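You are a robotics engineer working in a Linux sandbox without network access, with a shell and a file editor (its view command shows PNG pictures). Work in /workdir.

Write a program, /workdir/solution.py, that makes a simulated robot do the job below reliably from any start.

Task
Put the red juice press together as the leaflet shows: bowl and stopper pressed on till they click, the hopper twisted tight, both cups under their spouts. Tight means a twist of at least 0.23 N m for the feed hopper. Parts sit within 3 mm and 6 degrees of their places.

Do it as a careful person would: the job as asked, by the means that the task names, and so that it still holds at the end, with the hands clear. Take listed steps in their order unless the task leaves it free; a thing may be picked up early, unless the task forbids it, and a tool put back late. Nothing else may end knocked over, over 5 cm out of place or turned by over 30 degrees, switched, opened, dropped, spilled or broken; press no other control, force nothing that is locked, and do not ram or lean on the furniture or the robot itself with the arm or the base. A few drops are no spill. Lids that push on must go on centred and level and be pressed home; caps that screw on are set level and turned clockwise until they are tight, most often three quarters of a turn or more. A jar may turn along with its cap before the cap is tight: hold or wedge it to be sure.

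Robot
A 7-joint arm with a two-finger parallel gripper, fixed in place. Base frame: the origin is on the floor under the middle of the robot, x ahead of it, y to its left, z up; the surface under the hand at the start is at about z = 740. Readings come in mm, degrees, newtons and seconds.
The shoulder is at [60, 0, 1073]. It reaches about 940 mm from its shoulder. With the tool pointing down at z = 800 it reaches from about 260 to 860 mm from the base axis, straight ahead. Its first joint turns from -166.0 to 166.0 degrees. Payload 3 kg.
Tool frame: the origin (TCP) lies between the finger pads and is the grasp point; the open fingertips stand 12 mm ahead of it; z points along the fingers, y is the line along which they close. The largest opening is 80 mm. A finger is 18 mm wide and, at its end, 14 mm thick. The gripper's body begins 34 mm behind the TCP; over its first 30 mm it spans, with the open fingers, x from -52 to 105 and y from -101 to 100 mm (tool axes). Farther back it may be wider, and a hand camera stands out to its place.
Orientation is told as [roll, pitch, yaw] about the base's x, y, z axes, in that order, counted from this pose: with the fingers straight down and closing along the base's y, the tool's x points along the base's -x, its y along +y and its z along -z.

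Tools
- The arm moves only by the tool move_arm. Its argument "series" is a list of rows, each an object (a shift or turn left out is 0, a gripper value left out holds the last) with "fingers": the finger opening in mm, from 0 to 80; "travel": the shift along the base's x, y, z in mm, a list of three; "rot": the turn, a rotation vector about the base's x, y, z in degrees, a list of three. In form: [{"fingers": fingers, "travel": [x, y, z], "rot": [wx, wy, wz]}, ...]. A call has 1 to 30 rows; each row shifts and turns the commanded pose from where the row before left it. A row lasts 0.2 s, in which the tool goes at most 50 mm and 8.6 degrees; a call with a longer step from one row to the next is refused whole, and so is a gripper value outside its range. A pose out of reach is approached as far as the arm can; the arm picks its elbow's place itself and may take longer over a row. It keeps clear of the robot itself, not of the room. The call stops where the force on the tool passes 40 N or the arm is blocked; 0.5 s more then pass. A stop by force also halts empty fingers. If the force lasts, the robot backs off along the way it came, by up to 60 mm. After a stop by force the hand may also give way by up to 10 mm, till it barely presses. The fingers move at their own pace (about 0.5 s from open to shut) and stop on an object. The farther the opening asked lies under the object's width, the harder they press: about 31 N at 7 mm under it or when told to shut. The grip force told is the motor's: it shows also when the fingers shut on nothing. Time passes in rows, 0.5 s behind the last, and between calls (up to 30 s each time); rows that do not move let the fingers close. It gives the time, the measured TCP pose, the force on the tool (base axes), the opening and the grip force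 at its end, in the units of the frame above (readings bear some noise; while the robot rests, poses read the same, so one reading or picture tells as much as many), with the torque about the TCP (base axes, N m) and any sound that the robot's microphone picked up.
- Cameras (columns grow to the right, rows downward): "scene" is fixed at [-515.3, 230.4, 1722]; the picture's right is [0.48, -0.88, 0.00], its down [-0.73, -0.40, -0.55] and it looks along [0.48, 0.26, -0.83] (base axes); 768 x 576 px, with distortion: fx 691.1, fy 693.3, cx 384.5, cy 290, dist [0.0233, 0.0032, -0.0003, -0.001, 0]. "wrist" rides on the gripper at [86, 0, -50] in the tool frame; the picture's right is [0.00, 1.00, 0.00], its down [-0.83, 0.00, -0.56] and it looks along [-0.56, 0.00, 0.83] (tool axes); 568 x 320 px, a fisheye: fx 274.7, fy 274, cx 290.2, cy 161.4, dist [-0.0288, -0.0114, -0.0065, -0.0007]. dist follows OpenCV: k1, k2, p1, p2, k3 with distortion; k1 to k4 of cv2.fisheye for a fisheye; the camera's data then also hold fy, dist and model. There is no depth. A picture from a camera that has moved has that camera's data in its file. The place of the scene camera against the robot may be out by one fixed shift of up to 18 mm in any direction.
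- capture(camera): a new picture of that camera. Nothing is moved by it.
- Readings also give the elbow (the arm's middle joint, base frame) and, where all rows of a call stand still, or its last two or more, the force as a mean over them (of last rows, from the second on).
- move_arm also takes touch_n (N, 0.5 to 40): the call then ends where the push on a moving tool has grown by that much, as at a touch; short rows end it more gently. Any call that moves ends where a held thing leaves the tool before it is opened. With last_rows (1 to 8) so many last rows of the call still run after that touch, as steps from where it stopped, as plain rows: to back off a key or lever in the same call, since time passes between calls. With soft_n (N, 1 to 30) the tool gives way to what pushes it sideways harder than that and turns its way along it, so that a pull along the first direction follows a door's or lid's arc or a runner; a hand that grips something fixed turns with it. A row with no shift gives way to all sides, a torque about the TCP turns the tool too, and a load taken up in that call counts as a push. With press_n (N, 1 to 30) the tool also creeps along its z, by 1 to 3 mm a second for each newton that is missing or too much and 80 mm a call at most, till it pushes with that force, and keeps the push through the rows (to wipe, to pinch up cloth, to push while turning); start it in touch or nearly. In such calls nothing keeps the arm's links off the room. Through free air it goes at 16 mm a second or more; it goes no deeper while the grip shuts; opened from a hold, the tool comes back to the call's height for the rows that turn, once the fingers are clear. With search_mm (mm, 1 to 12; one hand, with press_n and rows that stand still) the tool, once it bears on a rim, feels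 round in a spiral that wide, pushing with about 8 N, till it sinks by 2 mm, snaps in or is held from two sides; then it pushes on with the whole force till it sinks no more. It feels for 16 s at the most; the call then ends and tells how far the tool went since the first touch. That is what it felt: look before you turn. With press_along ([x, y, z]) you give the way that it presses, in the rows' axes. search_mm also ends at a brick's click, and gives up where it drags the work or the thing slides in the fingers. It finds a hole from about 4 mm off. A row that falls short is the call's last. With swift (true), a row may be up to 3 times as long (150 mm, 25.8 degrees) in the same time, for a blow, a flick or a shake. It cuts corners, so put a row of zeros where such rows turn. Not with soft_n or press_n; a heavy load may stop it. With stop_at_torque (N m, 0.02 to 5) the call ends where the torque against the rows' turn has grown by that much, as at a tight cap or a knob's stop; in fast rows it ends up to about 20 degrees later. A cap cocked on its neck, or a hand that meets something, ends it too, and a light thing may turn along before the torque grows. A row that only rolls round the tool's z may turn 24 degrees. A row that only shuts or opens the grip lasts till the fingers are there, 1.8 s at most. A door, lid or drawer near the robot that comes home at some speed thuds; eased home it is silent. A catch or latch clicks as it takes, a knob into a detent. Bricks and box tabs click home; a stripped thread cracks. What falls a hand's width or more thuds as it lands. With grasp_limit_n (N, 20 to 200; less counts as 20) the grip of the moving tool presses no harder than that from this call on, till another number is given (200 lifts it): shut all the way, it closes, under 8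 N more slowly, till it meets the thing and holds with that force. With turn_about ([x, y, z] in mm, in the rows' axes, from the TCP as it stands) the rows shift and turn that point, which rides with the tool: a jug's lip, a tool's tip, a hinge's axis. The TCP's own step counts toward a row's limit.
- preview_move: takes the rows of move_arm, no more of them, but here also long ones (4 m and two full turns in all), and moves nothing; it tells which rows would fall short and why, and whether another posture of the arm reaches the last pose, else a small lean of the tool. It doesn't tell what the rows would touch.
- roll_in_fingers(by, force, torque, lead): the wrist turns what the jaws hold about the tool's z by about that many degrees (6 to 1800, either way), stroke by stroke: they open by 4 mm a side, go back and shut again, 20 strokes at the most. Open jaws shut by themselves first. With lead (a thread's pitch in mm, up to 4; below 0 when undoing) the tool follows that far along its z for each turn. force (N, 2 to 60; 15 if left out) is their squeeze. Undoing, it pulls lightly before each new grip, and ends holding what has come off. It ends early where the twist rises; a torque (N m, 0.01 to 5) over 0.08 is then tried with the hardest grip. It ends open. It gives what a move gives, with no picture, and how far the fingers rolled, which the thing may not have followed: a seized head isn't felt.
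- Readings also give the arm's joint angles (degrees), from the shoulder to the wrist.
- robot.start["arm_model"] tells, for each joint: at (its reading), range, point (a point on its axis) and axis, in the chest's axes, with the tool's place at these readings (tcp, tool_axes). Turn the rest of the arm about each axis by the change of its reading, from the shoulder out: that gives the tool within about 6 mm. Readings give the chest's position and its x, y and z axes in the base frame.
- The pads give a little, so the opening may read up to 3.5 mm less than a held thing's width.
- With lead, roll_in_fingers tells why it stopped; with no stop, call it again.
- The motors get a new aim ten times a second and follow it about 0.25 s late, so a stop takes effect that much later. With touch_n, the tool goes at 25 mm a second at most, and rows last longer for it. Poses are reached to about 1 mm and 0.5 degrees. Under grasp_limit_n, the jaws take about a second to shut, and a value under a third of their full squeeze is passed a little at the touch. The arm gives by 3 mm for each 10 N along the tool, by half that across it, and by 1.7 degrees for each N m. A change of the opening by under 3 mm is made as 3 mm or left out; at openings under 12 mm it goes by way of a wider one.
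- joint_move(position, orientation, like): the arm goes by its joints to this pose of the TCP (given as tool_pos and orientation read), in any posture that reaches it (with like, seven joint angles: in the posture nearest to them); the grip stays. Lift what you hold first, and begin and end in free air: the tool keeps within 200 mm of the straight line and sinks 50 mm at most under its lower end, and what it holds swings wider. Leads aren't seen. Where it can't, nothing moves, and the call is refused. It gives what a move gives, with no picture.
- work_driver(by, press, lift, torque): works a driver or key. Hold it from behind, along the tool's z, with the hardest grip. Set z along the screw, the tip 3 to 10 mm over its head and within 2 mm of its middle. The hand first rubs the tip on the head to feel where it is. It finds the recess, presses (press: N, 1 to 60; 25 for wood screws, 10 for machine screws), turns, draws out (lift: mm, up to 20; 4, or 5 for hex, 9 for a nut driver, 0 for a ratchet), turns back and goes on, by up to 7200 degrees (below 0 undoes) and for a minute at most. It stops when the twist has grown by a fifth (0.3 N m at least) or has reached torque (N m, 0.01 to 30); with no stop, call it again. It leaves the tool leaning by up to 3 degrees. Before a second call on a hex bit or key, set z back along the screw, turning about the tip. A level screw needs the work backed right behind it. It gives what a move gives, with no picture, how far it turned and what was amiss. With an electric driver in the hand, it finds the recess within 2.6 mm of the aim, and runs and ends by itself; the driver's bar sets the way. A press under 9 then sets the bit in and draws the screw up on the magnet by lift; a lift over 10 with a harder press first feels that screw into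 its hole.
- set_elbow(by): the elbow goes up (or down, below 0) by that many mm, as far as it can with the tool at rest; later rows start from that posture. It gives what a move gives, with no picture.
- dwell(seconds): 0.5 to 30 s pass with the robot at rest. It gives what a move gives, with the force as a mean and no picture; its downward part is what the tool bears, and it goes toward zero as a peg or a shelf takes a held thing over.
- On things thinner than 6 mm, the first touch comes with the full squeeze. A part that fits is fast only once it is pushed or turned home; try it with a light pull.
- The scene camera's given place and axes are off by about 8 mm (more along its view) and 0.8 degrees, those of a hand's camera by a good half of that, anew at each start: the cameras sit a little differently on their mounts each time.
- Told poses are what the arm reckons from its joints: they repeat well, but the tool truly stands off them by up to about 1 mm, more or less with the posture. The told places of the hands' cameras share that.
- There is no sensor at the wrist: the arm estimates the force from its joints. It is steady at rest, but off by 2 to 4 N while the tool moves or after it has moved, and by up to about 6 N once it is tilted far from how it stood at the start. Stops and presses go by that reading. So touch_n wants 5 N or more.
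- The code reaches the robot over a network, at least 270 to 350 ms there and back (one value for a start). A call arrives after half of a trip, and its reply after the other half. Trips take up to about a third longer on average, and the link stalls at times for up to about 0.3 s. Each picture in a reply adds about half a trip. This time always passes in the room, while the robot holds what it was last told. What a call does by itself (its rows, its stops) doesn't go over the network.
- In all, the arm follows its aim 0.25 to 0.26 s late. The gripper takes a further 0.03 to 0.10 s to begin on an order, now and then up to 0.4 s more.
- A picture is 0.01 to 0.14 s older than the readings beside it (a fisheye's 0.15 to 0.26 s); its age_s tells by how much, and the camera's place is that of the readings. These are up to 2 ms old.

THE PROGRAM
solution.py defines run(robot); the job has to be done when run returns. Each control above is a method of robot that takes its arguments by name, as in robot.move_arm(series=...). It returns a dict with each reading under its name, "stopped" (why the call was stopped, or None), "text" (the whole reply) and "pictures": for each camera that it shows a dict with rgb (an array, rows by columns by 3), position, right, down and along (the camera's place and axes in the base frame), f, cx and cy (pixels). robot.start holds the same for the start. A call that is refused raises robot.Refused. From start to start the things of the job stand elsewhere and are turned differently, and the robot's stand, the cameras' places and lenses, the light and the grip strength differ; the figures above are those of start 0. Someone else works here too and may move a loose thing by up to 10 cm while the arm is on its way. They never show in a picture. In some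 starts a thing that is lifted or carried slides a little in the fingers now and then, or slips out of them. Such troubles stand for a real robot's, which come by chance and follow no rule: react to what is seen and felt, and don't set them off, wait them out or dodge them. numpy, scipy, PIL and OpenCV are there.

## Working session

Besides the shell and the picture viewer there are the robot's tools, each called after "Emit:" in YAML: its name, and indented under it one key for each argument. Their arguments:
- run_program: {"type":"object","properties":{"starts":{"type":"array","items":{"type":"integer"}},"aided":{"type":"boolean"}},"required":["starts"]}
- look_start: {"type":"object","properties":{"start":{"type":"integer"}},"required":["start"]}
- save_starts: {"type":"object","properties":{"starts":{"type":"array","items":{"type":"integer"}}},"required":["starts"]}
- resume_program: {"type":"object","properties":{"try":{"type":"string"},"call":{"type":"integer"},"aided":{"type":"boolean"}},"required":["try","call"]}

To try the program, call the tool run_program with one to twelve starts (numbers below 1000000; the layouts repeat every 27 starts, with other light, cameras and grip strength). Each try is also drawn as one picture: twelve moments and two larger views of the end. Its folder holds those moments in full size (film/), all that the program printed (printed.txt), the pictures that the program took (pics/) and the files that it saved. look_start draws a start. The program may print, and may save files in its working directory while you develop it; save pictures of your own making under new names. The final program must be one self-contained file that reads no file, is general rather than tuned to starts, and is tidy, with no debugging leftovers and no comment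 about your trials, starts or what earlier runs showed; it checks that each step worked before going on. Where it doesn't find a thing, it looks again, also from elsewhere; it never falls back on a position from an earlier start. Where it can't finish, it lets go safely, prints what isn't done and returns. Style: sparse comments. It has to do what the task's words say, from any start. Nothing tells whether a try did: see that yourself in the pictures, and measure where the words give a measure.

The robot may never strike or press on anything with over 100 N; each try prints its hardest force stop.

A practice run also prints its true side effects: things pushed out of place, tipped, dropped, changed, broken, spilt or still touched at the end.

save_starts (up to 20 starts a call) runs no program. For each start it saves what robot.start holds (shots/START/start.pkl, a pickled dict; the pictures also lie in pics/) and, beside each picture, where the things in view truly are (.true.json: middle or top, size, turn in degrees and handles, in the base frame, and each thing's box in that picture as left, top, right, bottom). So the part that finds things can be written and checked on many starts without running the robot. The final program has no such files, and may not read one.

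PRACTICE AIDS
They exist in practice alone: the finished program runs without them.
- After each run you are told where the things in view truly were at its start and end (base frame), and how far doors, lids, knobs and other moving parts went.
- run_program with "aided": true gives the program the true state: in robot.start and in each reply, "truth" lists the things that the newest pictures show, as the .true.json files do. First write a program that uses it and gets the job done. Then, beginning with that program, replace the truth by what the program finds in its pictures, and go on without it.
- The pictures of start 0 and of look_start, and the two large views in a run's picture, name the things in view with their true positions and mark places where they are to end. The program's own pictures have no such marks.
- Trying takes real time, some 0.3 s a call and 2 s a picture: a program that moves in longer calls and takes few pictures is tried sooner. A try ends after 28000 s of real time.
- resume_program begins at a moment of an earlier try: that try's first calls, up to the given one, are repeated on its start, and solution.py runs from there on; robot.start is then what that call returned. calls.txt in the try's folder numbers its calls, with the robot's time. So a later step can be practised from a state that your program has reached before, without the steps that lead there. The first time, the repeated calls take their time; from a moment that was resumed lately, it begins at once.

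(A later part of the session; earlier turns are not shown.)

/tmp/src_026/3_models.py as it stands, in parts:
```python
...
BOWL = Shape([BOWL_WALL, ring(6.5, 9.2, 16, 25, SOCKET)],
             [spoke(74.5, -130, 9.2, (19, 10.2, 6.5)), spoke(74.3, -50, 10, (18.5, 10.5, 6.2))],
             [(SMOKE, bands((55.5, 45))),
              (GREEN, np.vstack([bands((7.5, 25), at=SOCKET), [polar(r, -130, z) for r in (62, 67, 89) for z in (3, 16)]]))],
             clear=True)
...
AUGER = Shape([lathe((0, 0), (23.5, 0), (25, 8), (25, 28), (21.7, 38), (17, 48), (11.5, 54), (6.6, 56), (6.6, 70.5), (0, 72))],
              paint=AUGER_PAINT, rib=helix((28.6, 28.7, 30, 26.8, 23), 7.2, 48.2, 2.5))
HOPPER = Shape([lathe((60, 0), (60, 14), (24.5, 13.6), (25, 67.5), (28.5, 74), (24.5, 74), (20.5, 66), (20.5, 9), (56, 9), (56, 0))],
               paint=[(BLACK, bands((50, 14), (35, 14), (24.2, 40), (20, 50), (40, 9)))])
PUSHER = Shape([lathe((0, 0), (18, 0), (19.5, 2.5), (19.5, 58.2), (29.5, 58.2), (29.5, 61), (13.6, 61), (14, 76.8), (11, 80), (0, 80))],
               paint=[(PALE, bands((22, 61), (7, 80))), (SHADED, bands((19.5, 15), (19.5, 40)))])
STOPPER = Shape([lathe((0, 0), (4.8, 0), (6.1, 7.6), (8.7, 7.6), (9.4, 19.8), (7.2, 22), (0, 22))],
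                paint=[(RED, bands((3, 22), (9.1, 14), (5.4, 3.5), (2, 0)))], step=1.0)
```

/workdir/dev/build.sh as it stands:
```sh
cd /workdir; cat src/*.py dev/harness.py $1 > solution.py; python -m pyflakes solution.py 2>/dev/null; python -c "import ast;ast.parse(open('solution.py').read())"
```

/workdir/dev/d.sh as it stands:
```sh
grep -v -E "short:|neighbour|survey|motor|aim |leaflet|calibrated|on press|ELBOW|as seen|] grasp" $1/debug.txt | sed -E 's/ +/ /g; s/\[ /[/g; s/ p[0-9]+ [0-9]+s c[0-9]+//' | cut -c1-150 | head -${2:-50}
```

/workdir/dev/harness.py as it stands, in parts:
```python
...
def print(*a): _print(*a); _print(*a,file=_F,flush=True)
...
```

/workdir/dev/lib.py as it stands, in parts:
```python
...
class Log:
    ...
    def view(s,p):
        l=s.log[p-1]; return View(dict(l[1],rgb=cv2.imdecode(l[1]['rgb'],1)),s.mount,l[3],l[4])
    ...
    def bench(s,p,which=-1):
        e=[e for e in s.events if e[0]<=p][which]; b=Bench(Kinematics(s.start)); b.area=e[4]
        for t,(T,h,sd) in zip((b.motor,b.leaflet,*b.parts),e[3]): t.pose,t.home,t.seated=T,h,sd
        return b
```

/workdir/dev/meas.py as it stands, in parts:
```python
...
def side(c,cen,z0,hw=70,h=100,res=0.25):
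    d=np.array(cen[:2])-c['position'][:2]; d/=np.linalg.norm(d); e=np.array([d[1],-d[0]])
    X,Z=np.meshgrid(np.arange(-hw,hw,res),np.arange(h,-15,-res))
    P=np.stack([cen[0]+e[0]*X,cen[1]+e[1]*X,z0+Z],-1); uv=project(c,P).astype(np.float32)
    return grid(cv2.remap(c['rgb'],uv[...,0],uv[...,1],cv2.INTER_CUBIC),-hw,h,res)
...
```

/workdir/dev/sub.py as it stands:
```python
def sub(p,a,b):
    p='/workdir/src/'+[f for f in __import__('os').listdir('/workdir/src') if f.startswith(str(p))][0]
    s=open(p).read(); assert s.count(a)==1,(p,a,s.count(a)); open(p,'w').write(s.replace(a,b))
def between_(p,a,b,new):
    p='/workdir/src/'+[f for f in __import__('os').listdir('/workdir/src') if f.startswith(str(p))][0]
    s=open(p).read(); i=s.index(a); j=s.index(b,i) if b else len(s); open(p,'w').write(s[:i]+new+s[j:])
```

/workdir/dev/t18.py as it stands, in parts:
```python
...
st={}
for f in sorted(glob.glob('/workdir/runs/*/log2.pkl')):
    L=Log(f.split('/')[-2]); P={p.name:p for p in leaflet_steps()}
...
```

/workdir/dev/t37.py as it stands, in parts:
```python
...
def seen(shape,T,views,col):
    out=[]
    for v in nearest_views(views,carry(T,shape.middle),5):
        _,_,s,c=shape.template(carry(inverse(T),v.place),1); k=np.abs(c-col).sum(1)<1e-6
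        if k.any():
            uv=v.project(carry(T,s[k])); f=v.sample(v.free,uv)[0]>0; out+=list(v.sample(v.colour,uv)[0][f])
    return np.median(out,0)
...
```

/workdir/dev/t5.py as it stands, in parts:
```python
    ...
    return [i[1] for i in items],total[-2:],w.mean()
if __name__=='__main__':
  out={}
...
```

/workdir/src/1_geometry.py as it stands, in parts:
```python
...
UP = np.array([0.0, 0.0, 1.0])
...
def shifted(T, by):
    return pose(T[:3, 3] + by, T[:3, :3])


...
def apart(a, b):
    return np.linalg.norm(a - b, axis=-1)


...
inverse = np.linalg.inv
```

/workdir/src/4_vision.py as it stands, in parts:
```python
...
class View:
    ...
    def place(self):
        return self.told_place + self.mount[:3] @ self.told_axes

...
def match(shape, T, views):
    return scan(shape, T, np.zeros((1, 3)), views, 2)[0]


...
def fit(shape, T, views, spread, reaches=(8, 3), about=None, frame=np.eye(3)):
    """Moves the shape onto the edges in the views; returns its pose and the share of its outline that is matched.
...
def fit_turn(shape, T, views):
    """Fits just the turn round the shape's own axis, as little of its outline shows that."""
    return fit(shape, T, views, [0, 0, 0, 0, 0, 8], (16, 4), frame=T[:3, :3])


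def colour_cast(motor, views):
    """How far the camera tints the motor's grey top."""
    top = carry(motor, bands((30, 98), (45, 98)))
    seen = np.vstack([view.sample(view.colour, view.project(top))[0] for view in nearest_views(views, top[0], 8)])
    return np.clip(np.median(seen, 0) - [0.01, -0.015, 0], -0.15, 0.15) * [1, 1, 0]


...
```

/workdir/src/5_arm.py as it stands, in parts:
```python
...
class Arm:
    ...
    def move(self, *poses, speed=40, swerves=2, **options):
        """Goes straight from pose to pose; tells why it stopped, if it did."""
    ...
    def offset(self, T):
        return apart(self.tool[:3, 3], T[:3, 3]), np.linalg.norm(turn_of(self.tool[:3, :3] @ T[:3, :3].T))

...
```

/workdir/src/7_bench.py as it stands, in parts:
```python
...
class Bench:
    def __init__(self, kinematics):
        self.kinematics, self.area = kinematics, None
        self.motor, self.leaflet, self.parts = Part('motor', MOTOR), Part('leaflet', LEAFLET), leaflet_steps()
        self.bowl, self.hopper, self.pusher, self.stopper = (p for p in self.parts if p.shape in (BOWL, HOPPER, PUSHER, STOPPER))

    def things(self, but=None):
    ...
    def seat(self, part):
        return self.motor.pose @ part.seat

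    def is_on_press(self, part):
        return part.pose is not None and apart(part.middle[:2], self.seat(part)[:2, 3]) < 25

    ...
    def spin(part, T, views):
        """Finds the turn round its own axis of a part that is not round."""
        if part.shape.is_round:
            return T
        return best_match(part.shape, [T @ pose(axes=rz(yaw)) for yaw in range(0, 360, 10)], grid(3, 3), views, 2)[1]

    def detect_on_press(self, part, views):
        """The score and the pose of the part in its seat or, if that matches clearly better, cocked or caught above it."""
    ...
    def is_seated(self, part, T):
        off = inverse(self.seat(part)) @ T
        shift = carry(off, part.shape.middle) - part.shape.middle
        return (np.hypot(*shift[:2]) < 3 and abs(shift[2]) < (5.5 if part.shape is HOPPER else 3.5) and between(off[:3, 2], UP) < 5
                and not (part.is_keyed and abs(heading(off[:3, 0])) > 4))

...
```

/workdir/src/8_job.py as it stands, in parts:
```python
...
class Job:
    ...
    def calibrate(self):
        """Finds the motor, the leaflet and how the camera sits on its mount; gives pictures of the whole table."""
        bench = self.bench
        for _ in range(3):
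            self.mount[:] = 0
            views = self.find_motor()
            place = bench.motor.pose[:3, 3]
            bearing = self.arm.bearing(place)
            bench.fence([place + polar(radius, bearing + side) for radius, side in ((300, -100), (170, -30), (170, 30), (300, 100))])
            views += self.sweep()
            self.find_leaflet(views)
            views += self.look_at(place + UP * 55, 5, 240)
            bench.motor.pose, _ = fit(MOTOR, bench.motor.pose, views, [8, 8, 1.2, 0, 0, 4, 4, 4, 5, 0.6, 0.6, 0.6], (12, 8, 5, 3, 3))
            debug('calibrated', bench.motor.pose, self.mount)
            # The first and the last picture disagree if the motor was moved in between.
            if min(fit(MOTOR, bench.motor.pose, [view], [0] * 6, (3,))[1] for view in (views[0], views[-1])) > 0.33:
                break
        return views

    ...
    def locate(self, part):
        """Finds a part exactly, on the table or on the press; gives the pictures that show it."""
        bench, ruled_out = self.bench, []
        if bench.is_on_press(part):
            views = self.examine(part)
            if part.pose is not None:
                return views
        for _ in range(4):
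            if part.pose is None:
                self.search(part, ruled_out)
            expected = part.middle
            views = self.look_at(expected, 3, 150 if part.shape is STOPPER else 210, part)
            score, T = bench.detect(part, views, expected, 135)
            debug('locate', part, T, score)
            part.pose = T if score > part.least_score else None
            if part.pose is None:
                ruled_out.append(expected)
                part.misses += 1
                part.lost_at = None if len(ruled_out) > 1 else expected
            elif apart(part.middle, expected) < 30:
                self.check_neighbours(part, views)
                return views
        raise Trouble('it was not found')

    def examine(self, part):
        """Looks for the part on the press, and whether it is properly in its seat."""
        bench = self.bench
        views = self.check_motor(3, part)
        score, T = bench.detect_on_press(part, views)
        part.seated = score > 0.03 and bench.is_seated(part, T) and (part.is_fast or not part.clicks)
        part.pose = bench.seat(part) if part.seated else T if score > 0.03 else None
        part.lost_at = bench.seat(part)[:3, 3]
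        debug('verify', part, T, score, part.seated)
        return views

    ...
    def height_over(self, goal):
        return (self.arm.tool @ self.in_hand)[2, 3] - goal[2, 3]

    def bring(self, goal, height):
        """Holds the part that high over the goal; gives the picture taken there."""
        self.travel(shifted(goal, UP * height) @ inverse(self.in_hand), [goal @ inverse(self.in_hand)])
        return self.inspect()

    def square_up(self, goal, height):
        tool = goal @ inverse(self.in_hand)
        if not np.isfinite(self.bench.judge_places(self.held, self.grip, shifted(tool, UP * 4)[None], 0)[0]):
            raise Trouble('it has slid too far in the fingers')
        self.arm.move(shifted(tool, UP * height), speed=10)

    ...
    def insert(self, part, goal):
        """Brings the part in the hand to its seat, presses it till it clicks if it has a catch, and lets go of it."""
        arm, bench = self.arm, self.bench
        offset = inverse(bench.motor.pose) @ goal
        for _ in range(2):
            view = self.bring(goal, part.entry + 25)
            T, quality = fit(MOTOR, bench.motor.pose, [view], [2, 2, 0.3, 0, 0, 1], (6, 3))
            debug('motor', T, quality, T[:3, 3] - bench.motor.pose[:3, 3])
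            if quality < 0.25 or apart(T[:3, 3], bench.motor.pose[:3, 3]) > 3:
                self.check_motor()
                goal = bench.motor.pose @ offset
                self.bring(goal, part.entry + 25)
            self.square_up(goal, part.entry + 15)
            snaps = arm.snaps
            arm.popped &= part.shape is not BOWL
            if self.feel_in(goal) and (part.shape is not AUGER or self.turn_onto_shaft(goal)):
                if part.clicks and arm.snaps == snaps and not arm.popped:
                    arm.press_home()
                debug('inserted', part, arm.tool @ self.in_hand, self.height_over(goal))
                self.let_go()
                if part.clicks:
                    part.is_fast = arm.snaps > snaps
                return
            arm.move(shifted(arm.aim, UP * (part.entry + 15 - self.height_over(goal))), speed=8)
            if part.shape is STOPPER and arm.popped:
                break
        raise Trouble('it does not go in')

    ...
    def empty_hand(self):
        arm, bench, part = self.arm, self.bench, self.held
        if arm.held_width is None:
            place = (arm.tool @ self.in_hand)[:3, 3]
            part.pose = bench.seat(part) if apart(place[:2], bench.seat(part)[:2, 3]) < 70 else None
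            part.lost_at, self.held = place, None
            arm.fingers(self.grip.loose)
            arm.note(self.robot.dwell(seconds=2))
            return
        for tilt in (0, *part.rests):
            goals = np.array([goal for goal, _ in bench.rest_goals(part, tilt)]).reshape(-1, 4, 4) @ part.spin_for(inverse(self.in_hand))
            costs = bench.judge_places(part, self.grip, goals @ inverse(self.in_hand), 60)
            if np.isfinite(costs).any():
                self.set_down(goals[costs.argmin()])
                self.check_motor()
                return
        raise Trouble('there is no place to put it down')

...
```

View /tmp/a.png

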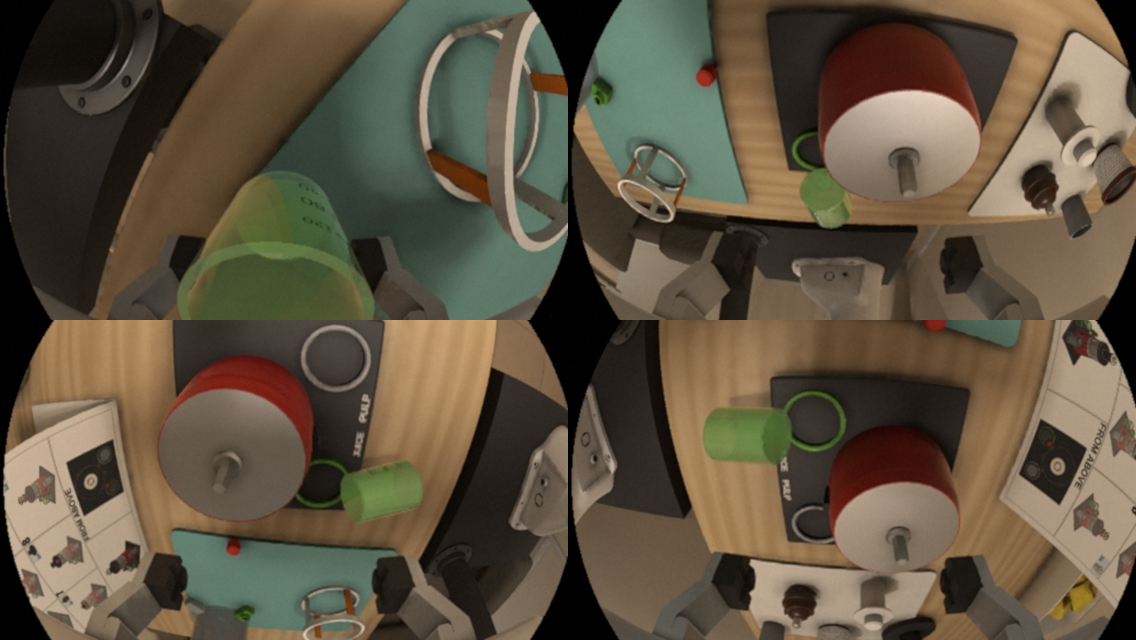

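```bash
cd /workdir && ls -d runs/*/log2.pkl | wc -l; ls -d runs/*/log2.pkl | tail -70 | sed 's/runs.//; s/.log2.pkl//' | tr '\n' ' '; ls dev; cat dev/t43.py | head -30; nproc
```

```text
119
062_start127 063_start121 063_start124 063_start128 063_start129 063_start130 063_start131 063_start132 063_start133 064_start133 064_start134 064_start140 064_start142 064_start143 065_start135 065_start136 065_start137 065_start138 065_start139 065_start141 065_start144 065_start145 067_start135 067_start146 067_start147 067_start148 067_start149 067_start150 067_start151 067_start152 067_start162 069_start153 069_start154 069_start155 069_start156 069_start157 069_start158 069_start304 069_start305 069_start306 072_start326 080_start326 081_start326 085_start335 086_start335 087_start335 088_start343 089_start343 090_start21 090_start3 091_start21 091_start3 092_start335 092_start341 093_start0 093_start11 093_start13 093_start24 093_start4 093_start5 093_start7 093_start8 094_start1 094_start12 094_start15 094_start18 094_start20 094_start25 094_start6 094_start9 __pycache__
a.png
again.py
auger.pkl
b.png
ba.py
build.sh
cal0.npy
collect1.py
colours.py
cuponly.py
d.sh
d_auger.png
d_bowl.png
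d_cage.png
d_hopper.png
d_juice.png
d_motor.png
d_pulp.png
d_pusher.png
d_stopper.png
d_strainer.png
dims.py
drops.py
endtest.py
exp.py
final.sh
final_v1.py
final_v2.py
final_v3.py
final_v4.py
final_v5.py
fit_bowl.png
fit_hopper.png
fit_juice.png
fit_pulp.png
fit_strainer.png
fit_wiper.png
geo.py
harness.py
heights.py
insp.pkl
lib.py
lint.py
logsheet.py
meas.py
mkresume.py
mounts.pkl
mounts_true.pkl
mv.py
refit.py
resume.py
s.sh
shapes0.py
sheet.py
sheet0.png
sheet1.png
sheet2.png
slips.py
slips2.py
sub.py
sum.sh
survey.py
survey2.py
t1.py
t10.py
t11.py
t12.py
t13.py
t14.py
t15.py
t16.py
t17.py
t18.py
t19.py
t2.py
t20.py
t21.py
t22.py
t23.py
t24.py
t25.py
t26.py
t27.py
t28.py
t29.py
t3.py
t30.py
t31.py
t32.py
t33.py
t34.py
t35.py
t36.py
t37.py
t38.py
t39.py
t4.py
t40.py
t41.py
t42.py
t43.py
t5.py
t6.py
t7.py
t8.py
t9.py
tr.sh
vis.py
exec(open('/workdir/dev/lib.py').read())
import json
from multiprocessing import Pool
OWN={'juice cup':'juice cup','pulp cup':'pulp cup','bowl':'juicing bowl','wiper cage':'wiper cage','strainer':'strainer basket','auger':'auger','hopper':'feed hopper','pusher':'pusher','stopper':'spout stopper'}
which=int(sys.argv[1])
def one(s):
    st=pickle.load(open(f'shots/{s}/start.pkl','rb')); t=json.load(open(glob.glob(f'shots/{s}/pics/*scene.true.json')[0]))
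    t={x['name']:x for x in (t if isinstance(t,list) else t['things'])}
    b=Bench(Kinematics(st)); b.motor.pose=tpose(t['juicer motor']); rng=np.random.default_rng(s)
    for i,p in enumerate(b.parts):
        p.pose=tpose(t[OWN[p.name]]); p.home=p.middle
        if i<which: p.pose=b.seat(p); p.seated=True
    place=b.motor.pose[:3,3]; b.fence([p.home for p in b.parts]+[place+polar(110,a) for a in range(0,360,45)])
    part=b.parts[which]; out=[]
    while len(out)<4:
        a=part.home+(b.seat(part)[:3,3]-part.home)*rng.uniform(); a=np.r_[a[:2]+rng.normal(size=2)*30,BOARD]; h=rng.uniform(0,360)
        T=shifted(part.shape.resting(part.rests[0],h),a)
        gap=lambda T: b.clearance((carry(T,part.shape.skin)+UP*6)[None],part)[0]
        if gap(T)<2: continue
        d=polar(2,h+90); touch=False
        for k in range(rng.integers(10,70)):
            if gap(shifted(T,d))<0.5: touch=True; break
            T=shifted(T,d)
        part.pose=T
        if b.outside(part.middle[None])[0]>40: continue
        p=b.plan(part,b.seat_goals(part),part.entry+40,35); kind='seat'
        if p is None:
            p=b.plan_aside(part)
            kind='NONE' if p is None else 'up' if p[2][2,2]>0.8 else 'lying'
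            if p is None:
2
```

```bash
cd /workdir && grep -h "on press\|verify" runs/094_start15/debug.txt | head -12 | cut -c1-200; cat dev/lib.py 2>/dev/null | head -60
```

```text
import glob,pickle,sys,time,os
_src=''.join(open(f).read() for f in sorted(glob.glob('/workdir/src/*.py')))
exec(compile(_src,'solution','exec'))
def debug(*a): pass
np.set_printoptions(suppress=True,precision=2,linewidth=200)
NAMES={'juicer motor':MOTOR,'juice cup':JUICE_CUP,'pulp cup':PULP_CUP,'juicing bowl':BOWL,'wiper cage':CAGE,'strainer basket':STRAINER,'auger':AUGER,'feed hopper':HOPPER,'pusher':PUSHER,'spout stopper':STOPPER,'juicer leaflet':LEAFLET}
def tpose(t):
    R=rz(t['yaw']); c=np.array(t['centre']); off={'juicer motor':[0,27,0],'juicing bowl':[0,11,0]}.get(t['name'],[0,0,0])
    c=c+R@off; c[2]=t['foot_top_z'][0]; return pose(c,R)
def loadlog(f,mount=None):
    log,st=pickle.load(open(f,'rb')); mount=np.zeros(6) if mount is None else mount; truth={}
    for l in log: truth.update({t['name']:t for t in l[2]})
    return [(l[0],View(l[1],mount,l[3],l[4])) for l in log if l[1]['model']=='fisheye'],truth,mount,st
def draw(v,items,k=2,gain=1.3):
    im=np.clip(v.lens['rgb'][...,::-1]*gain*(0.6+0.4*v.free[...,None]),0,255).astype(np.uint8); im=cv2.resize(im,None,fx=k,fy=k,interpolation=cv2.INTER_CUBIC)
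    for sh,T,*col in items:
        p,_=sh.outline(carry(inverse(T),v.place))
        for u in v.project(carry(T,p)): cv2.circle(im,tuple(int(a) for a in np.round(((u+.5)*k-.5)*8)),6,col[0] if col else (255,0,255),-1,cv2.LINE_AA,3)
    return np.ascontiguousarray(im[::-1,::-1])
def sheet(ims,cols,out='/workdir/dev/a.png'):
    ims=list(ims)
    while len(ims)%cols: ims.append(ims[0]*0)
    cv2.imwrite(out,np.vstack([np.hstack(ims[i:i+cols]) for i in range(0,len(ims),cols)]))

class Log:
    def __init__(s,run):
        s.log,s.events,s.mount,s.start=pickle.load(open(f'/workdir/runs/{run}/log2.pkl','rb'))
    def view(s,p):
        l=s.log[p-1]; return View(dict(l[1],rgb=cv2.imdecode(l[1]['rgb'],1)),s.mount,l[3],l[4])
    def truth(s,p):
        t={}
        for l in s.log[:p]: t.update({x['name']:x for x in l[2]})
        return t
    def bench(s,p,which=-1):
        e=[e for e in s.events if e[0]<=p][which]; b=Bench(Kinematics(s.start)); b.area=e[4]
        for t,(T,h,sd) in zip((b.motor,b.leaflet,*b.parts),e[3]): t.pose,t.home,t.seated=T,h,sd
        return b
```

```bash
cd /workdir && cat > dev/t44.py <<'E'
exec(open('/workdir/dev/lib.py').read())
from multiprocessing import Pool
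OWN={'juice cup':'juice cup','pulp cup':'pulp cup','bowl':'juicing bowl','wiper cage':'wiper cage','strainer':'strainer basket','auger':'auger','hopper':'feed hopper','pusher':'pusher','stopper':'spout stopper'}
def seatfit(b,part,views):
    T,q=fit(part.shape,b.spin(part,b.seat(part),views),views,[1]*5+[0 if part.shape.is_round else 5],(4,3))
    if part.is_keyed: T,q=fit_turn(part.shape,T,views)
    return q,match(part.shape,T,views),b.is_seated(part,T)
def one(run):
    out=[]
    try: L=Log(run)
    except Exception as e: return out
    cal=[e for e in L.events if e[1][0]=='calibrated']
    if not cal: return out
    p0=cal[-1][0]; b=L.bench(p0); 
    cast=colour_cast(b.motor.pose,[L.view(p) for p in range(p0-7,p0+1)])
    def V(ps):
        vs=[L.view(p) for p in ps]
        for v in vs: v.colour-=cast
        return vs
    for ps in ((p0-4,p0-2,p0),(p0-3,p0-2,p0-1)):
        for part in b.parts[:3]: out.append((run,part.name,'neg',*seatfit(b,part,V(ps)),p0))
    for e in L.events:
        if e[1][0]=='verify' and e[1][4]:
            b=L.bench(e[0]); i=[p.name for p in b.parts].index(e[1][1]); vs=V(range(e[0]-2,e[0]+1))
            if 'seen' not in locals(): seen=set()
            if i in seen: continue
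            seen.add(i)
            out.append((run,e[1][1],'pos',*seatfit(b,b.parts[i],vs),e[0]))
            if i<8 and not b.parts[i+1].seated and (b.parts[i+1].pose is None or not b.is_on_press(b.parts[i+1])): out.append((run,b.parts[i+1].name,'neg',*seatfit(b,b.parts[i+1],vs),e[0]))
    return out
if __name__=='__main__':
    runs=[f.split('/')[-2] for f in sorted(glob.glob('/workdir/runs/*/log2.pkl'))][-75:]
    with Pool(2) as P: R=sum(P.map(one,runs,1),[])
    pickle.dump(R,open('/tmp/t44.pkl','wb'))
    for n in OWN:
        for k in ('pos','neg'):
            a=np.array([(r[3],r[4],2*r[3]*r[4],r[5]) for r in R if r[1]==n and r[2]==k],float)
            if len(a): print(n.ljust(11),k,len(a),'q',np.percentile(a[:,0],[0,5,50,95,100]),'m',np.percentile(a[:,1],[0,5,50,95,100]),'score',(np.percentile(a[:,2],[0,5,50,95,100])*100).round(1),'passes',((a[:,2]>0.03)&(a[:,3]>0)).sum())
E
time OMP_NUM_THREADS=1 python3 dev/t44.py
```

```text
juice cup   pos 64 q [0.39 0.43 0.5  0.58 0.61] m [0.18 0.19 0.24 0.27 0.29] score [14.4 17.8 23.5 30.9 35. ] passes 64
juice cup   neg 146 q [0.09 0.15 0.21 0.27 0.29] m [0.01 0.02 0.04 0.05 0.06] score [0.2 0.7 1.5 2.5 3.2] passes 4
pulp cup    pos 59 q [0.49 0.53 0.61 0.71 0.74] m [0.15 0.17 0.22 0.29 0.31] score [15.6 19.5 26.7 40.7 45.6] passes 59
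pulp cup    neg 210 q [0.09 0.12 0.17 0.23 0.27] m [0.01 0.03 0.06 0.1  0.11] score [0.2 0.7 2.1 4.5 5.6] passes 61
bowl        pos 58 q [0.39 0.42 0.46 0.49 0.52] m [0.16 0.17 0.24 0.27 0.28] score [12.4 15.7 21.6 25.9 26.6] passes 58
bowl        neg 205 q [0.09 0.22 0.24 0.27 0.28] m [0.02 0.04 0.06 0.08 0.09] score [0.4 2.  2.9 4.1 4.8] passes 1
wiper cage  pos 57 q [0.5  0.51 0.55 0.59 0.6 ] m [0.19 0.2  0.21 0.23 0.25] score [20.3 20.4 23.4 25.7 28.4] passes 57
wiper cage  neg 58 q [0.13 0.15 0.17 0.19 0.2 ] m [0.06 0.06 0.08 0.08 0.09] score [1.8 2.  2.5 3.2 3.3] passes 5
strainer    pos 57 q [0.42 0.45 0.49 0.52 0.53] m [0.19 0.21 0.22 0.24 0.25] score [18.8 19.3 22.2 24.8 25.3] passes 57
strainer    neg 57 q [0.23 0.24 0.26 0.28 0.3 ] m [0.05 0.05 0.06 0.07 0.08] score [2.5 2.6 3.  3.6 4.2] passes 30
auger       pos 57 q [0.25 0.26 0.3  0.33 0.34] m [0.12 0.12 0.13 0.15 0.15] score [6.3 6.6 7.8 9.6 9.6] passes 57
auger       neg 57 q [0.09 0.11 0.13 0.15 0.17] m [0.04 0.04 0.05 0.07 0.07] score [0.7 0.9 1.3 2.  2.2] passes 0
hopper      pos 56 q [0.62 0.63 0.69 0.72 0.73] m [0.3  0.32 0.37 0.41 0.44] score [41.2 42.8 50.6 57.7 59.4] passes 56
hopper      neg 57 q [0.12 0.13 0.14 0.17 0.18] m [0.   0.01 0.01 0.02 0.02] score [0.1 0.2 0.4 0.6 0.7] passes 0
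pusher      pos 56 q [0.38 0.4  0.45 0.49 0.5 ] m [0.15 0.16 0.19 0.21 0.22] score [11.7 14.1 17.4 19.9 20.5] passes 56
pusher      neg 56 q [0.2  0.22 0.24 0.27 0.28] m [0.03 0.04 0.04 0.05 0.05] score [1.4 1.7 2.1 2.7 2.9] passes 0
stopper     pos 56 q [0.47 0.51 0.59 0.64 0.65] m [0.15 0.35 0.4  0.43 0.46] score [15.1 36.5 46.5 53.8 55.4] passes 56
stopper     neg 56 q [0.07 0.12 0.21 0.29 0.3 ] m [0.01 0.01 0.02 0.03 0.04] score [0.1 0.4 1.  1.8 2.1] passes 0
real	3m23.180s
user	6m23.986s
sys	0m4.126s
```

```bash
cd /workdir && cat > dev/t45.py <<'E'
exec(open('/workdir/dev/lib.py').read())
from multiprocessing import Pool
got=[]
def debug(*a):
    if a[0]=='on press': got.append((a[3],a[4]))
def one(run):
    out=[]
    try: L=Log(run)
    except Exception as e: return out
    cal=[e for e in L.events if e[1][0]=='calibrated']
    if not cal: return out
    p0=cal[-1][0]; b=L.bench(p0); 
    cast=colour_cast(b.motor.pose,[L.view(p) for p in range(p0-7,p0+1)])
    def V(ps):
        vs=[L.view(p) for p in ps]
        for v in vs: v.colour-=cast
        return vs
    def both(b,part,vs):
        got.clear(); b.detect_on_press(part,vs); return got[0][1],got[1][1]
    for part in b.parts[:2]: out.append((run,part.name,'neg',*both(b,part,V((p0-4,p0-2,p0))),p0))
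    seen=set()
    for e in L.events:
        if e[1][0]=='verify' and e[1][4]:
            b=L.bench(e[0]); i=[p.name for p in b.parts].index(e[1][1])
            if i in seen: continue
            seen.add(i); vs=V(range(e[0]-2,e[0]+1))
            if 0<i<8 and not b.parts[i+1].seated and (b.parts[i+1].pose is None or not b.is_on_press(b.parts[i+1])): out.append((run,b.parts[i+1].name,'neg',*both(b,b.parts[i+1],vs),e[0]))
    return out
if __name__=='__main__':
    runs=[f.split('/')[-2] for f in sorted(glob.glob('/workdir/runs/*/log2.pkl'))][-45:]
    with Pool(2) as P: R=sum(P.map(one,runs,1),[])
    for n in dict.fromkeys(r[1] for r in R):
        a=np.array([r[3:5] for r in R if r[1]==n],float)
        print(n.ljust(11),len(a),'seat',(np.percentile(a[:,0],[0,50,95,100])*100).round(1),'cocked',(np.percentile(a[:,1],[0,50,95,100])*100).round(1))
E
time OMP_NUM_THREADS=1 python3 dev/t45.py; grep -h -B2 "verify.*False" runs/0[5-9]*/debug.txt | sed -E 's/ +/ /g; s/\[ /[/g; s/ p[0-9]+ [0-9]+s c[0-9]+//; s/<\[[^]]*\] \[[^]]*\]//' | grep -v "^--" | cut -c1-110 | tail -120
```

```text
juice cup   43 seat [0.9 1.7 2.5 3.1] cocked [1.  1.8 2.8 2.8]
pulp cup    43 seat [0.5 1.5 2.5 3.3] cocked [1.1 2.1 3.2 3.4]
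bowl        31 seat [2.4 3.4 4.1 4.4] cocked [1.2 2.2 2.9 3.2]
wiper cage  31 seat [1.8 2.4 3.1 3.3] cocked [1.6 2.3 2.9 3.3]
strainer    31 seat [2.5 3.  3.5 3.5] cocked [1.4 2.  2.5 3.3]
auger       31 seat [0.7 1.2 1.8 2.1] cocked [1.3 1.9 2.8 4. ]
hopper      31 seat [0.2 0.3 0.5 0.6] cocked [0.6 0.9 1.4 1.5]
pusher      30 seat [1.4 2.1 2.7 2.9] cocked [0.6 2.2 3.  3.2]
stopper     30 seat [0.1 1.  1.7 1.9] cocked [0.7 1.2 3.6 3.9]
 [55] on press hopper  err[-6.7 -6.6 -5.3] tilt 1/8> 0.18 0.05
 [55] on press hopper  err[0.5 -0.1 -0.8] tilt 8/8> 0.71 0.42
 [55] verify hopper  err[0.5 -0.1 -0.8] tilt 8/8> 0.42 False
 [754] on press stopper  err[0.3 -0. -0.2] tilt 0/0> 0.55 0.41
 [754] on press stopper  err[0.4 0.7 -0.2] tilt 3/0> 0.54 0.28
 [754] verify stopper  err[0.3 -0. -0.2] tilt 0/0> 0.41 False
 [167] on press bowl  err[0. -0.4 0.1] tilt 0/0 yaw -0.4> 0.47 0.16
 [167] on press bowl  err[0. -0.4 0.1] tilt 0/0 yaw -0.4> 0.47 0.11
 [167] verify bowl  err[0. -0.4 0.1] tilt 0/0 yaw -0.4> 0.16 False
 [176] on press bowl  err[0.2 -0.5 0.1] tilt 0/0 yaw -0.4> 0.47 0.17
 [176] on press bowl  err[0.2 -0.5 0.1] tilt 0/0 yaw -0.4> 0.47 0.12
 [176] verify bowl  err[0.2 -0.5 0.1] tilt 0/0 yaw -0.4> 0.17 False
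 [129] on press juice cup  err[95.6 -75.2 12. ] tilt 0/88> 0.24 0.02
 [129] on press juice cup  err[86.9 -65.9 23.1] tilt 10/88> 0.29 0.03
 [129] verify juice cup  err[86.9 -65.9 23.1] tilt 10/88> 0.03 False
 [249] on press strainer  err[-1.4 0.4 -1.1] tilt 0/0> 0.47 0.22
 [249] on press strainer  err[-1.3 0.5 -1.1] tilt 0/0> 0.47 0.15
 [249] verify strainer  err[-1.4 0.4 -1.1] tilt 0/0> 0.22 False
 [258] on press strainer  err[-1.4 0.5 -1.1] tilt 0/0> 0.47 0.22
 [258] on press strainer  err[-1.3 0.6 -1.1] tilt 0/0> 0.47 0.15
 [258] verify strainer  err[-1.4 0.5 -1.1] tilt 0/0> 0.22 False
 [172] on press bowl  err[-0.5 -0.4 -0.7] tilt 0/0 yaw -0.5> 0.47 0.24
 [172] on press bowl  err[-0.5 -0.4 -0.6] tilt 0/0 yaw -0.5> 0.47 0.17
 [172] verify bowl  err[-0.5 -0.4 -0.7] tilt 0/0 yaw -0.5> 0.24 False
 [181] on press bowl  err[-0.7 -0.4 -0.7] tilt 0/0 yaw -0.4> 0.48 0.25
 [181] on press bowl  err[-0.7 -0.4 -0.6] tilt 0/0 yaw -0.4> 0.48 0.18
 [181] verify bowl  err[-0.7 -0.4 -0.7] tilt 0/0 yaw -0.4> 0.25 False
 [121] on press pulp cup  err[-115.1 24.6 12.6] tilt 1/87> 0.16 0.02
 [121] on press pulp cup  err[-127.9 37.2 17. ] tilt 23/87> 0.22 0.03
 [121] verify pulp cup  err[-127.9 37.2 17. ] tilt 23/87> 0.03 False
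 [758] on press stopper  err[0.2 0.1 -0.9] tilt 0/0> 0.53 0.38
 [758] on press stopper  err[0.3 1.3 -0.8] tilt 20/0> 0.44 0.20
 [758] verify stopper  err[0.2 0.1 -0.9] tilt 0/0> 0.38 False
 [781] on press stopper  err[0.2 0.1 -1. ] tilt 0/0> 0.51 0.37
 [781] on press stopper  err[0.2 1.3 -0.9] tilt 20/0> 0.44 0.21
 [781] verify stopper  err[0.2 0.1 -1. ] tilt 0/0> 0.37 False
 [813] on press stopper  err[-0.2 0.5 -2.1] tilt 0/0> 0.57 0.46
 [813] on press stopper  err[-0.2 0.7 -2. ] tilt 3/0> 0.57 0.33
 [813] verify stopper  err[-0.2 0.5 -2.1] tilt 0/0> 0.46 False
 [997] on press stopper  err[0.4 0.2 -1.8] tilt 0/0> 0.48 0.35
 [997] on press stopper  err[0. 0.1 -1.8] tilt 13/0> 0.43 0.21
 [997] verify stopper  err[0.4 0.2 -1.8] tilt 0/0> 0.35 False
 [13] on press stopper  err[1.3 -1.2 -0.5] tilt 0/0> 0.64 0.49
 [13] on press stopper  err[1.6 -1.4 -0.3] tilt 4/0> 0.64 0.34
 [13] verify stopper  err[1.3 -1.2 -0.5] tilt 0/0> 0.49 False
 [24] on press stopper  err[1.3 -1. -0.1] tilt 0/0> 0.63 0.47
 [24] on press stopper  err[1.6 -1. 0.1] tilt 3/0> 0.61 0.32
 [24] verify stopper  err[1.3 -1. -0.1] tilt 0/0> 0.47 False
 [35] on press stopper  err[1.4 -1.1 -0.5] tilt 0/0> 0.63 0.48
 [35] on press stopper  err[2. -0.9 -0.5] tilt 5/0> 0.62 0.33
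 [35] verify stopper  err[1.4 -1.1 -0.5] tilt 0/0> 0.48 False
 [46] on press stopper  err[1.2 -1. -0.4] tilt 0/0> 0.64 0.50
 [46] on press stopper  err[1.8 -1.2 -0.3] tilt 5/0> 0.64 0.34
 [46] verify stopper  err[1.2 -1. -0.4] tilt 0/0> 0.50 False
 [57] on press stopper  err[1.4 -1.2 -0.3] tilt 0/0> 0.67 0.55
 [57] on press stopper  err[1.9 -1.3 -0.2] tilt 4/0> 0.68 0.37
 [57] verify stopper  err[1.4 -1.2 -0.3] tilt 0/0> 0.55 False
 [68] on press stopper  err[1.1 -1.1 -0.2] tilt 0/0> 0.63 0.50
 [68] on press stopper  err[1.6 -1.2 -0.1] tilt 6/0> 0.62 0.34
 [68] verify stopper  err[1.1 -1.1 -0.2] tilt 0/0> 0.50 False
 [13] on press stopper  err[1.4 -1.1 -0.4] tilt 0/0> 0.63 0.49
 [13] on press stopper  err[1.7 -1.2 -0.2] tilt 4/0> 0.65 0.35
 [13] verify stopper  err[1.4 -1.1 -0.4] tilt 0/0> 0.49 False
 [204] on press bowl  err[-0.4 0.3 -0.9] tilt 0/0 yaw -0.4> 0.43 0.22
 [204] on press bowl  err[-0.4 0.3 -0.9] tilt 0/0 yaw -0.3> 0.43 0.15
 [204] verify bowl  err[-0.4 0.3 -0.9] tilt 0/0 yaw -0.4> 0.22 False
 [213] on press bowl  err[-0.5 0.4 -0.9] tilt 0/0 yaw -0.4> 0.44 0.23
 [213] on press bowl  err[-0.5 0.4 -0.9] tilt 0/0 yaw -0.3> 0.44 0.16
 [213] verify bowl  err[-0.5 0.4 -0.9] tilt 0/0 yaw -0.4> 0.23 False
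 [198] on press bowl  err[0.7 0.9 -0.7] tilt 0/0 yaw -0.4> 0.44 0.20
 [198] on press bowl  err[0.7 0.9 -0.7] tilt 0/0 yaw -0.4> 0.44 0.14
 [198] verify bowl  err[0.7 0.9 -0.7] tilt 0/0 yaw -0.4> 0.20 False
 [207] on press bowl  err[0.7 0.9 -0.5] tilt 0/0 yaw -0.5> 0.43 0.19
 [207] on press bowl  err[0.7 0.9 -0.4] tilt 0/0 yaw -0.5> 0.43 0.14
 [207] verify bowl  err[0.7 0.9 -0.5] tilt 0/0 yaw -0.5> 0.19 False
 [745] on press stopper  err[71.8 -65.9 117.4] tilt 0/0> 0.21 0.01
 [745] on press stopper  err[67.6 -79.1 120.1] tilt 21/0> 0.16 0.01
 [745] verify stopper  err[71.8 -65.9 117.4] tilt 0/0> 0.01 False
 [795] on press stopper  err[43. -37.8 105.3] tilt 0/0> 0.22 0.01
 [795] on press stopper  err[41.9 -49.5 106.3] tilt 22/0> 0.16 0.01
 [795] verify stopper  err[43. -37.8 105.3] tilt 0/0> 0.01 False
real	1m51.832s
user	3m26.902s
sys	0m1.954s
```

```bash
cd /workdir && python3 - <<'E'
exec(open('/workdir/dev/sub.py').read())
sub(8,"""        part.seated = score > 0.03 and bench.is_seated(part, T) and (part.is_fast or not part.clicks)
        part.pose = bench.seat(part) if part.seated else T if score > 0.03 else None
""","""        # An empty seat has round edges of its own, which match a little.
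        is_there = score > (0.043 if part.shape is AUGER else 0.075)
        part.seated = is_there and bench.is_seated(part, T) and (part.is_fast or not part.clicks)
        part.pose = bench.seat(part) if part.seated else T if is_there else None
""")
sub(8,"""        if bench.is_on_press(part):
            views = self.examine(part)
""","""        if bench.is_on_press(part) or (part.pose is None and part.misses):
            views = self.examine(part)
""")
sub(8,"""            part.lost_at, self.held = place, None
""","""            part.lost_at, self.held = place, None
            # What falls near a cup may knock it out of its ring, so that is looked at again.
            for cup in bench.cups:
                cup.seated &= apart(place[:2], bench.seat(cup)[:2, 3]) > 160
""")
sub(7,"""        self.bowl, self.hopper, self.pusher, self.stopper = (p for p in self.parts if p.shape in (BOWL, HOPPER, PUSHER, STOPPER))
""","""        *self.cups, self.bowl, _, _, _, self.hopper, self.pusher, self.stopper = self.parts
""")
sub(8,"""        offset = inverse(bench.motor.pose) @ goal
        for _ in range(2):
            view = self.bring(goal, part.entry + 25)
""","""        offset = inverse(bench.motor.pose) @ goal
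        # Once the bowl is on, a cup has to come in under its spout from the side.
        from_side = part in bench.cups and bench.bowl.seated
        entrance, height = shifted(offset, offset[:3, 3] * [0.5, 0.5, 0] * from_side), part.entry + (4 if from_side else 15)
        for _ in range(2):
            view = self.bring(bench.motor.pose @ entrance, part.entry + 25)
""")
sub(8,"""                goal = bench.motor.pose @ offset
                self.bring(goal, part.entry + 25)
            self.square_up(goal, part.entry + 15)
            snaps = arm.snaps
""","""                goal = bench.motor.pose @ offset
                self.bring(bench.motor.pose @ entrance, part.entry + 25)
            self.square_up(bench.motor.pose @ entrance, height)
            way_out, snaps = arm.aim, arm.snaps
            if from_side:
                self.square_up(goal, height)
""")
sub(8,"""            arm.move(shifted(arm.aim, UP * (part.entry + 15 - self.height_over(goal))), speed=8)
""","""            arm.move(shifted(arm.aim, UP * (height - self.height_over(goal))), way_out, speed=8)
""")
E
cat > dev/cupslast.py <<'E'
_bi=Bench.__init__
def _bi2(self,k):
    _bi(self,k); self.parts=self.parts[2:3]+self.parts[:1]+self.parts[3:]+self.parts[1:2] if int(abs(k.zero[0])*10)%2 else self.parts[2:]+self.parts[:2]
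Bench.__init__=_bi2
Bench.seats_in_reach=lambda s,m: True
E
sh dev/build.sh dev/cupslast.py; sed -n '/def insert/,/does not go in/p' src/8_job.py
```

```text
    def insert(self, part, goal):
        """Brings the part in the hand to its seat, presses it till it clicks if it has a catch, and lets go of it."""
        arm, bench = self.arm, self.bench
        offset = inverse(bench.motor.pose) @ goal
        # Once the bowl is on, a cup has to come in under its spout from the side.
        from_side = part in bench.cups and bench.bowl.seated
        entrance, height = shifted(offset, offset[:3, 3] * [0.5, 0.5, 0] * from_side), part.entry + (4 if from_side else 15)
        for _ in range(2):
            view = self.bring(bench.motor.pose @ entrance, part.entry + 25)
            T, quality = fit(MOTOR, bench.motor.pose, [view], [2, 2, 0.3, 0, 0, 1], (6, 3))
            debug('motor', T, quality, T[:3, 3] - bench.motor.pose[:3, 3])
            if quality < 0.25 or apart(T[:3, 3], bench.motor.pose[:3, 3]) > 3:
                self.check_motor()
                goal = bench.motor.pose @ offset
                self.bring(bench.motor.pose @ entrance, part.entry + 25)
            self.square_up(bench.motor.pose @ entrance, height)
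            way_out, snaps = arm.aim, arm.snaps
            if from_side:
                self.square_up(goal, height)
            arm.popped &= part.shape is not BOWL
            if self.feel_in(goal) and (part.shape is not AUGER or self.turn_onto_shaft(goal)):
                if part.clicks and arm.snaps == snaps and not arm.popped:
                    arm.press_home()
                debug('inserted', part, arm.tool @ self.in_hand, self.height_over(goal))
                self.let_go()
                if part.clicks:
                    part.is_fast = arm.snaps > snaps
                return
            arm.move(shifted(arm.aim, UP * (height - self.height_over(goal))), way_out, speed=8)
            if part.shape is STOPPER and arm.popped:
                break
        raise Trouble('it does not go in')
```

Emit:
run_program:
  starts: [0,1,3,4]
  aided: true

```text
start 0: the program ran to its end; ended at 1272 s after 578 calls; force stops 0; side effects: none; picture: runs/096_start0/film.png
truly, at the start (base frame, mm): juicer motor middle [65.0, 488.0, 804.0], turned 0.0 degrees; juice cup middle [-143.0, 318.0, 784.0], turned -90.0 degrees; pulp cup middle [472.0, 318.0, 784.0], turned 161.0 degrees; wiper cage middle [-259.0, 378.0, 782.0], turned 67.0 degrees; strainer basket middle [460.0, 453.0, 785.0], turned -175.0 degrees; auger middle [308.0, 397.0, 784.0], turned 94.0 degrees; pusher middle [273.0, 516.0, 788.0], turned -91.0 degrees; juicing bowl middle [-344.0, 583.0, 789.0], turned 87.0 degrees; feed hopper middle [457.0, 620.0, 785.0], turned -53.0 degrees; spout stopper middle [-109.0, 535.0, 759.0], turned 116.0 degrees; white draining board middle [374.0, 447.0, 744.0], turned -2.0 degrees
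truly, at the end (base frame, mm): juicer motor middle [65.0, 488.0, 804.0], turned 0.0 degrees; juice cup middle [-264.0, 612.0, 775.0], turned -1.0 degrees; pulp cup middle [472.0, 318.0, 784.0], turned 161.0 degrees; wiper cage middle [-259.0, 378.0, 782.0], turned 67.0 degrees; strainer basket middle [460.0, 453.0, 785.0], turned -175.0 degrees; auger middle [308.0, 397.0, 784.0], turned 94.0 degrees; pusher middle [273.0, 516.0, 788.0], turned -91.0 degrees; juicing bowl middle [65.0, 504.0, 879.0], turned 1.0 degrees; feed hopper middle [457.0, 620.0, 785.0], turned -53.0 degrees; spout stopper middle [-109.0, 535.0, 759.0], turned 116.0 degrees; teal draining board middle [-252.0, 472.0, 744.0], turned -4.0 degrees; juicer leaflet middle [-114.0, 779.0, 873.0], turned -4.0 degrees
juice cup: it slipped out of the fingers
juice cup: it slipped out of the fingers
Not done: juice cup, wiper cage, strainer, auger, hopper, pusher, stopper, pulp cup

start 1: the program ran to its end; ended at 484 s after 290 calls; force stops 0; side effects: none; picture: runs/096_start1/film.png
truly, at the start (base frame, mm): juicer motor middle [453.0, 462.0, 804.0], turned 135.0 degrees; juice cup middle [84.0, 489.0, 784.0], turned 140.0 degrees; pulp cup middle [442.0, 181.0, 784.0], turned -48.0 degrees; wiper cage middle [47.0, 610.0, 782.0], turned 60.0 degrees; strainer basket middle [566.0, 90.0, 785.0], turned -142.0 degrees; auger middle [533.0, 269.0, 784.0], turned 160.0 degrees; pusher middle [614.0, 352.0, 788.0], turned 162.0 degrees; juicing bowl middle [204.0, 729.0, 789.0], turned 61.0 degrees; feed hopper middle [759.0, 192.0, 784.0], turned 99.0 degrees; spout stopper middle [363.0, 592.0, 751.0], turned -51.0 degrees
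truly, at the end (base frame, mm): juicer motor middle [453.0, 462.0, 804.0], turned 135.0 degrees; juice cup middle [439.0, 685.0, 767.0], turned -144.0 degrees; pulp cup middle [442.0, 181.0, 784.0], turned -48.0 degrees; wiper cage middle [47.0, 610.0, 782.0], turned 60.0 degrees; strainer basket middle [566.0, 90.0, 785.0], turned -142.0 degrees; auger middle [533.0, 269.0, 784.0], turned 160.0 degrees; pusher middle [614.0, 352.0, 788.0], turned 162.0 degrees; juicing bowl middle [443.0, 451.0, 879.0], turned 136.0 degrees; feed hopper middle [759.0, 192.0, 784.0], turned 99.0 degrees; spout stopper middle [363.0, 592.0, 751.0], turned -51.0 degrees; juicer leaflet middle [506.0, 788.0, 873.0], turned -46.0 degrees
juice cup: it slipped out of the fingers
juice cup: the grasp did not take
juice cup: the hand cannot take it where it is
juice cup: the hand cannot take it where it is
juice cup: the hand cannot take it where it is
juice cup: the hand cannot take it where it is
juice cup: the hand cannot take it where it is
juice cup: the hand cannot take it where it is
juice cup: the hand cannot take it where it is
juice cup: the hand cannot take it where it is
juice cup: the hand cannot take it where it is
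juice cup: the hand cannot take it where it is
juice cup: the hand cannot take it where it is
juice cup: the hand cannot take it where it is
juice cup: the hand cannot take it where it is
juice cup: the hand cannot take it where it is
Not done: juice cup, wiper cage, strainer, auger, hopper, pusher, stopper, pulp cup

start 3: the program ran to its end; ended at 1041 s after 593 calls; force stops 0; side effects: none; picture: runs/096_start3/film.png
truly, at the start (base frame, mm): juicer motor middle [406.0, 580.0, 804.0], turned -42.0 degrees; juice cup middle [67.0, 579.0, 784.0], turned -118.0 degrees; pulp cup middle [429.0, 174.0, 782.0], turned -137.0 degrees; wiper cage middle [-6.0, 772.0, 782.0], turned -62.0 degrees; strainer basket middle [631.0, 172.0, 785.0], turned 58.0 degrees; auger middle [524.0, 334.0, 784.0], turned 106.0 degrees; pusher middle [561.0, 420.0, 788.0], turned -42.0 degrees; juicing bowl middle [232.0, 794.0, 789.0], turned 63.0 degrees; feed hopper middle [673.0, 372.0, 785.0], turned -43.0 degrees; spout stopper middle [104.0, 745.0, 759.0], turned 168.0 degrees
truly, at the end (base frame, mm): juicer motor middle [406.0, 580.0, 804.0], turned -42.0 degrees; juice cup middle [319.0, 585.0, 788.0], turned 85.0 degrees; pulp cup middle [421.0, 493.0, 788.0], turned 119.0 degrees; pusher middle [425.0, 600.0, 968.0], turned -133.0 degrees; juicing bowl middle [416.0, 592.0, 879.0], turned -41.0 degrees; feed hopper middle [424.0, 600.0, 949.0], turned 4.0 degrees; spout stopper middle [345.0, 588.0, 868.0], turned 121.0 degrees
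The juice press is assembled.

start 4: the program ran to its end; ended at 1528 s after 897 calls; force stops 0; side effects: none; picture: runs/096_start4/film.png
truly, at the start (base frame, mm): juicer motor middle [534.0, -401.0, 804.0], turned -135.0 degrees; juice cup middle [571.0, -117.0, 784.0], turned 64.0 degrees; pulp cup middle [170.0, -447.0, 784.0], turned -1.0 degrees; wiper cage middle [728.0, 3.0, 782.0], turned -120.0 degrees; strainer basket middle [203.0, -554.0, 785.0], turned -138.0 degrees; auger middle [315.0, -519.0, 784.0], turned -29.0 degrees; pusher middle [444.0, -566.0, 788.0], turned 139.0 degrees; juicing bowl middle [796.0, -211.0, 789.0], turned 73.0 degrees; feed hopper middle [353.0, -743.0, 784.0], turned 128.0 degrees; spout stopper middle [687.0, -148.0, 759.0], turned 128.0 degrees; white draining board middle [292.0, -556.0, 744.0], turned -138.0 degrees
truly, at the end (base frame, mm): juicer motor middle [534.0, -401.0, 804.0], turned -135.0 degrees; juice cup middle [570.0, -116.0, 784.0], turned -126.0 degrees; pulp cup middle [170.0, -447.0, 784.0], turned -1.0 degrees; pusher middle [552.0, -421.0, 968.0], turned 62.0 degrees; juicing bowl middle [545.0, -412.0, 879.0], turned -135.0 degrees; feed hopper middle [553.0, -420.0, 949.0], turned 117.0 degrees; spout stopper middle [546.0, -341.0, 868.0], turned -119.0 degrees; teal draining board middle [739.0, -121.0, 744.0], turned -129.0 degrees
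Not done: juice cup, pulp cup
```

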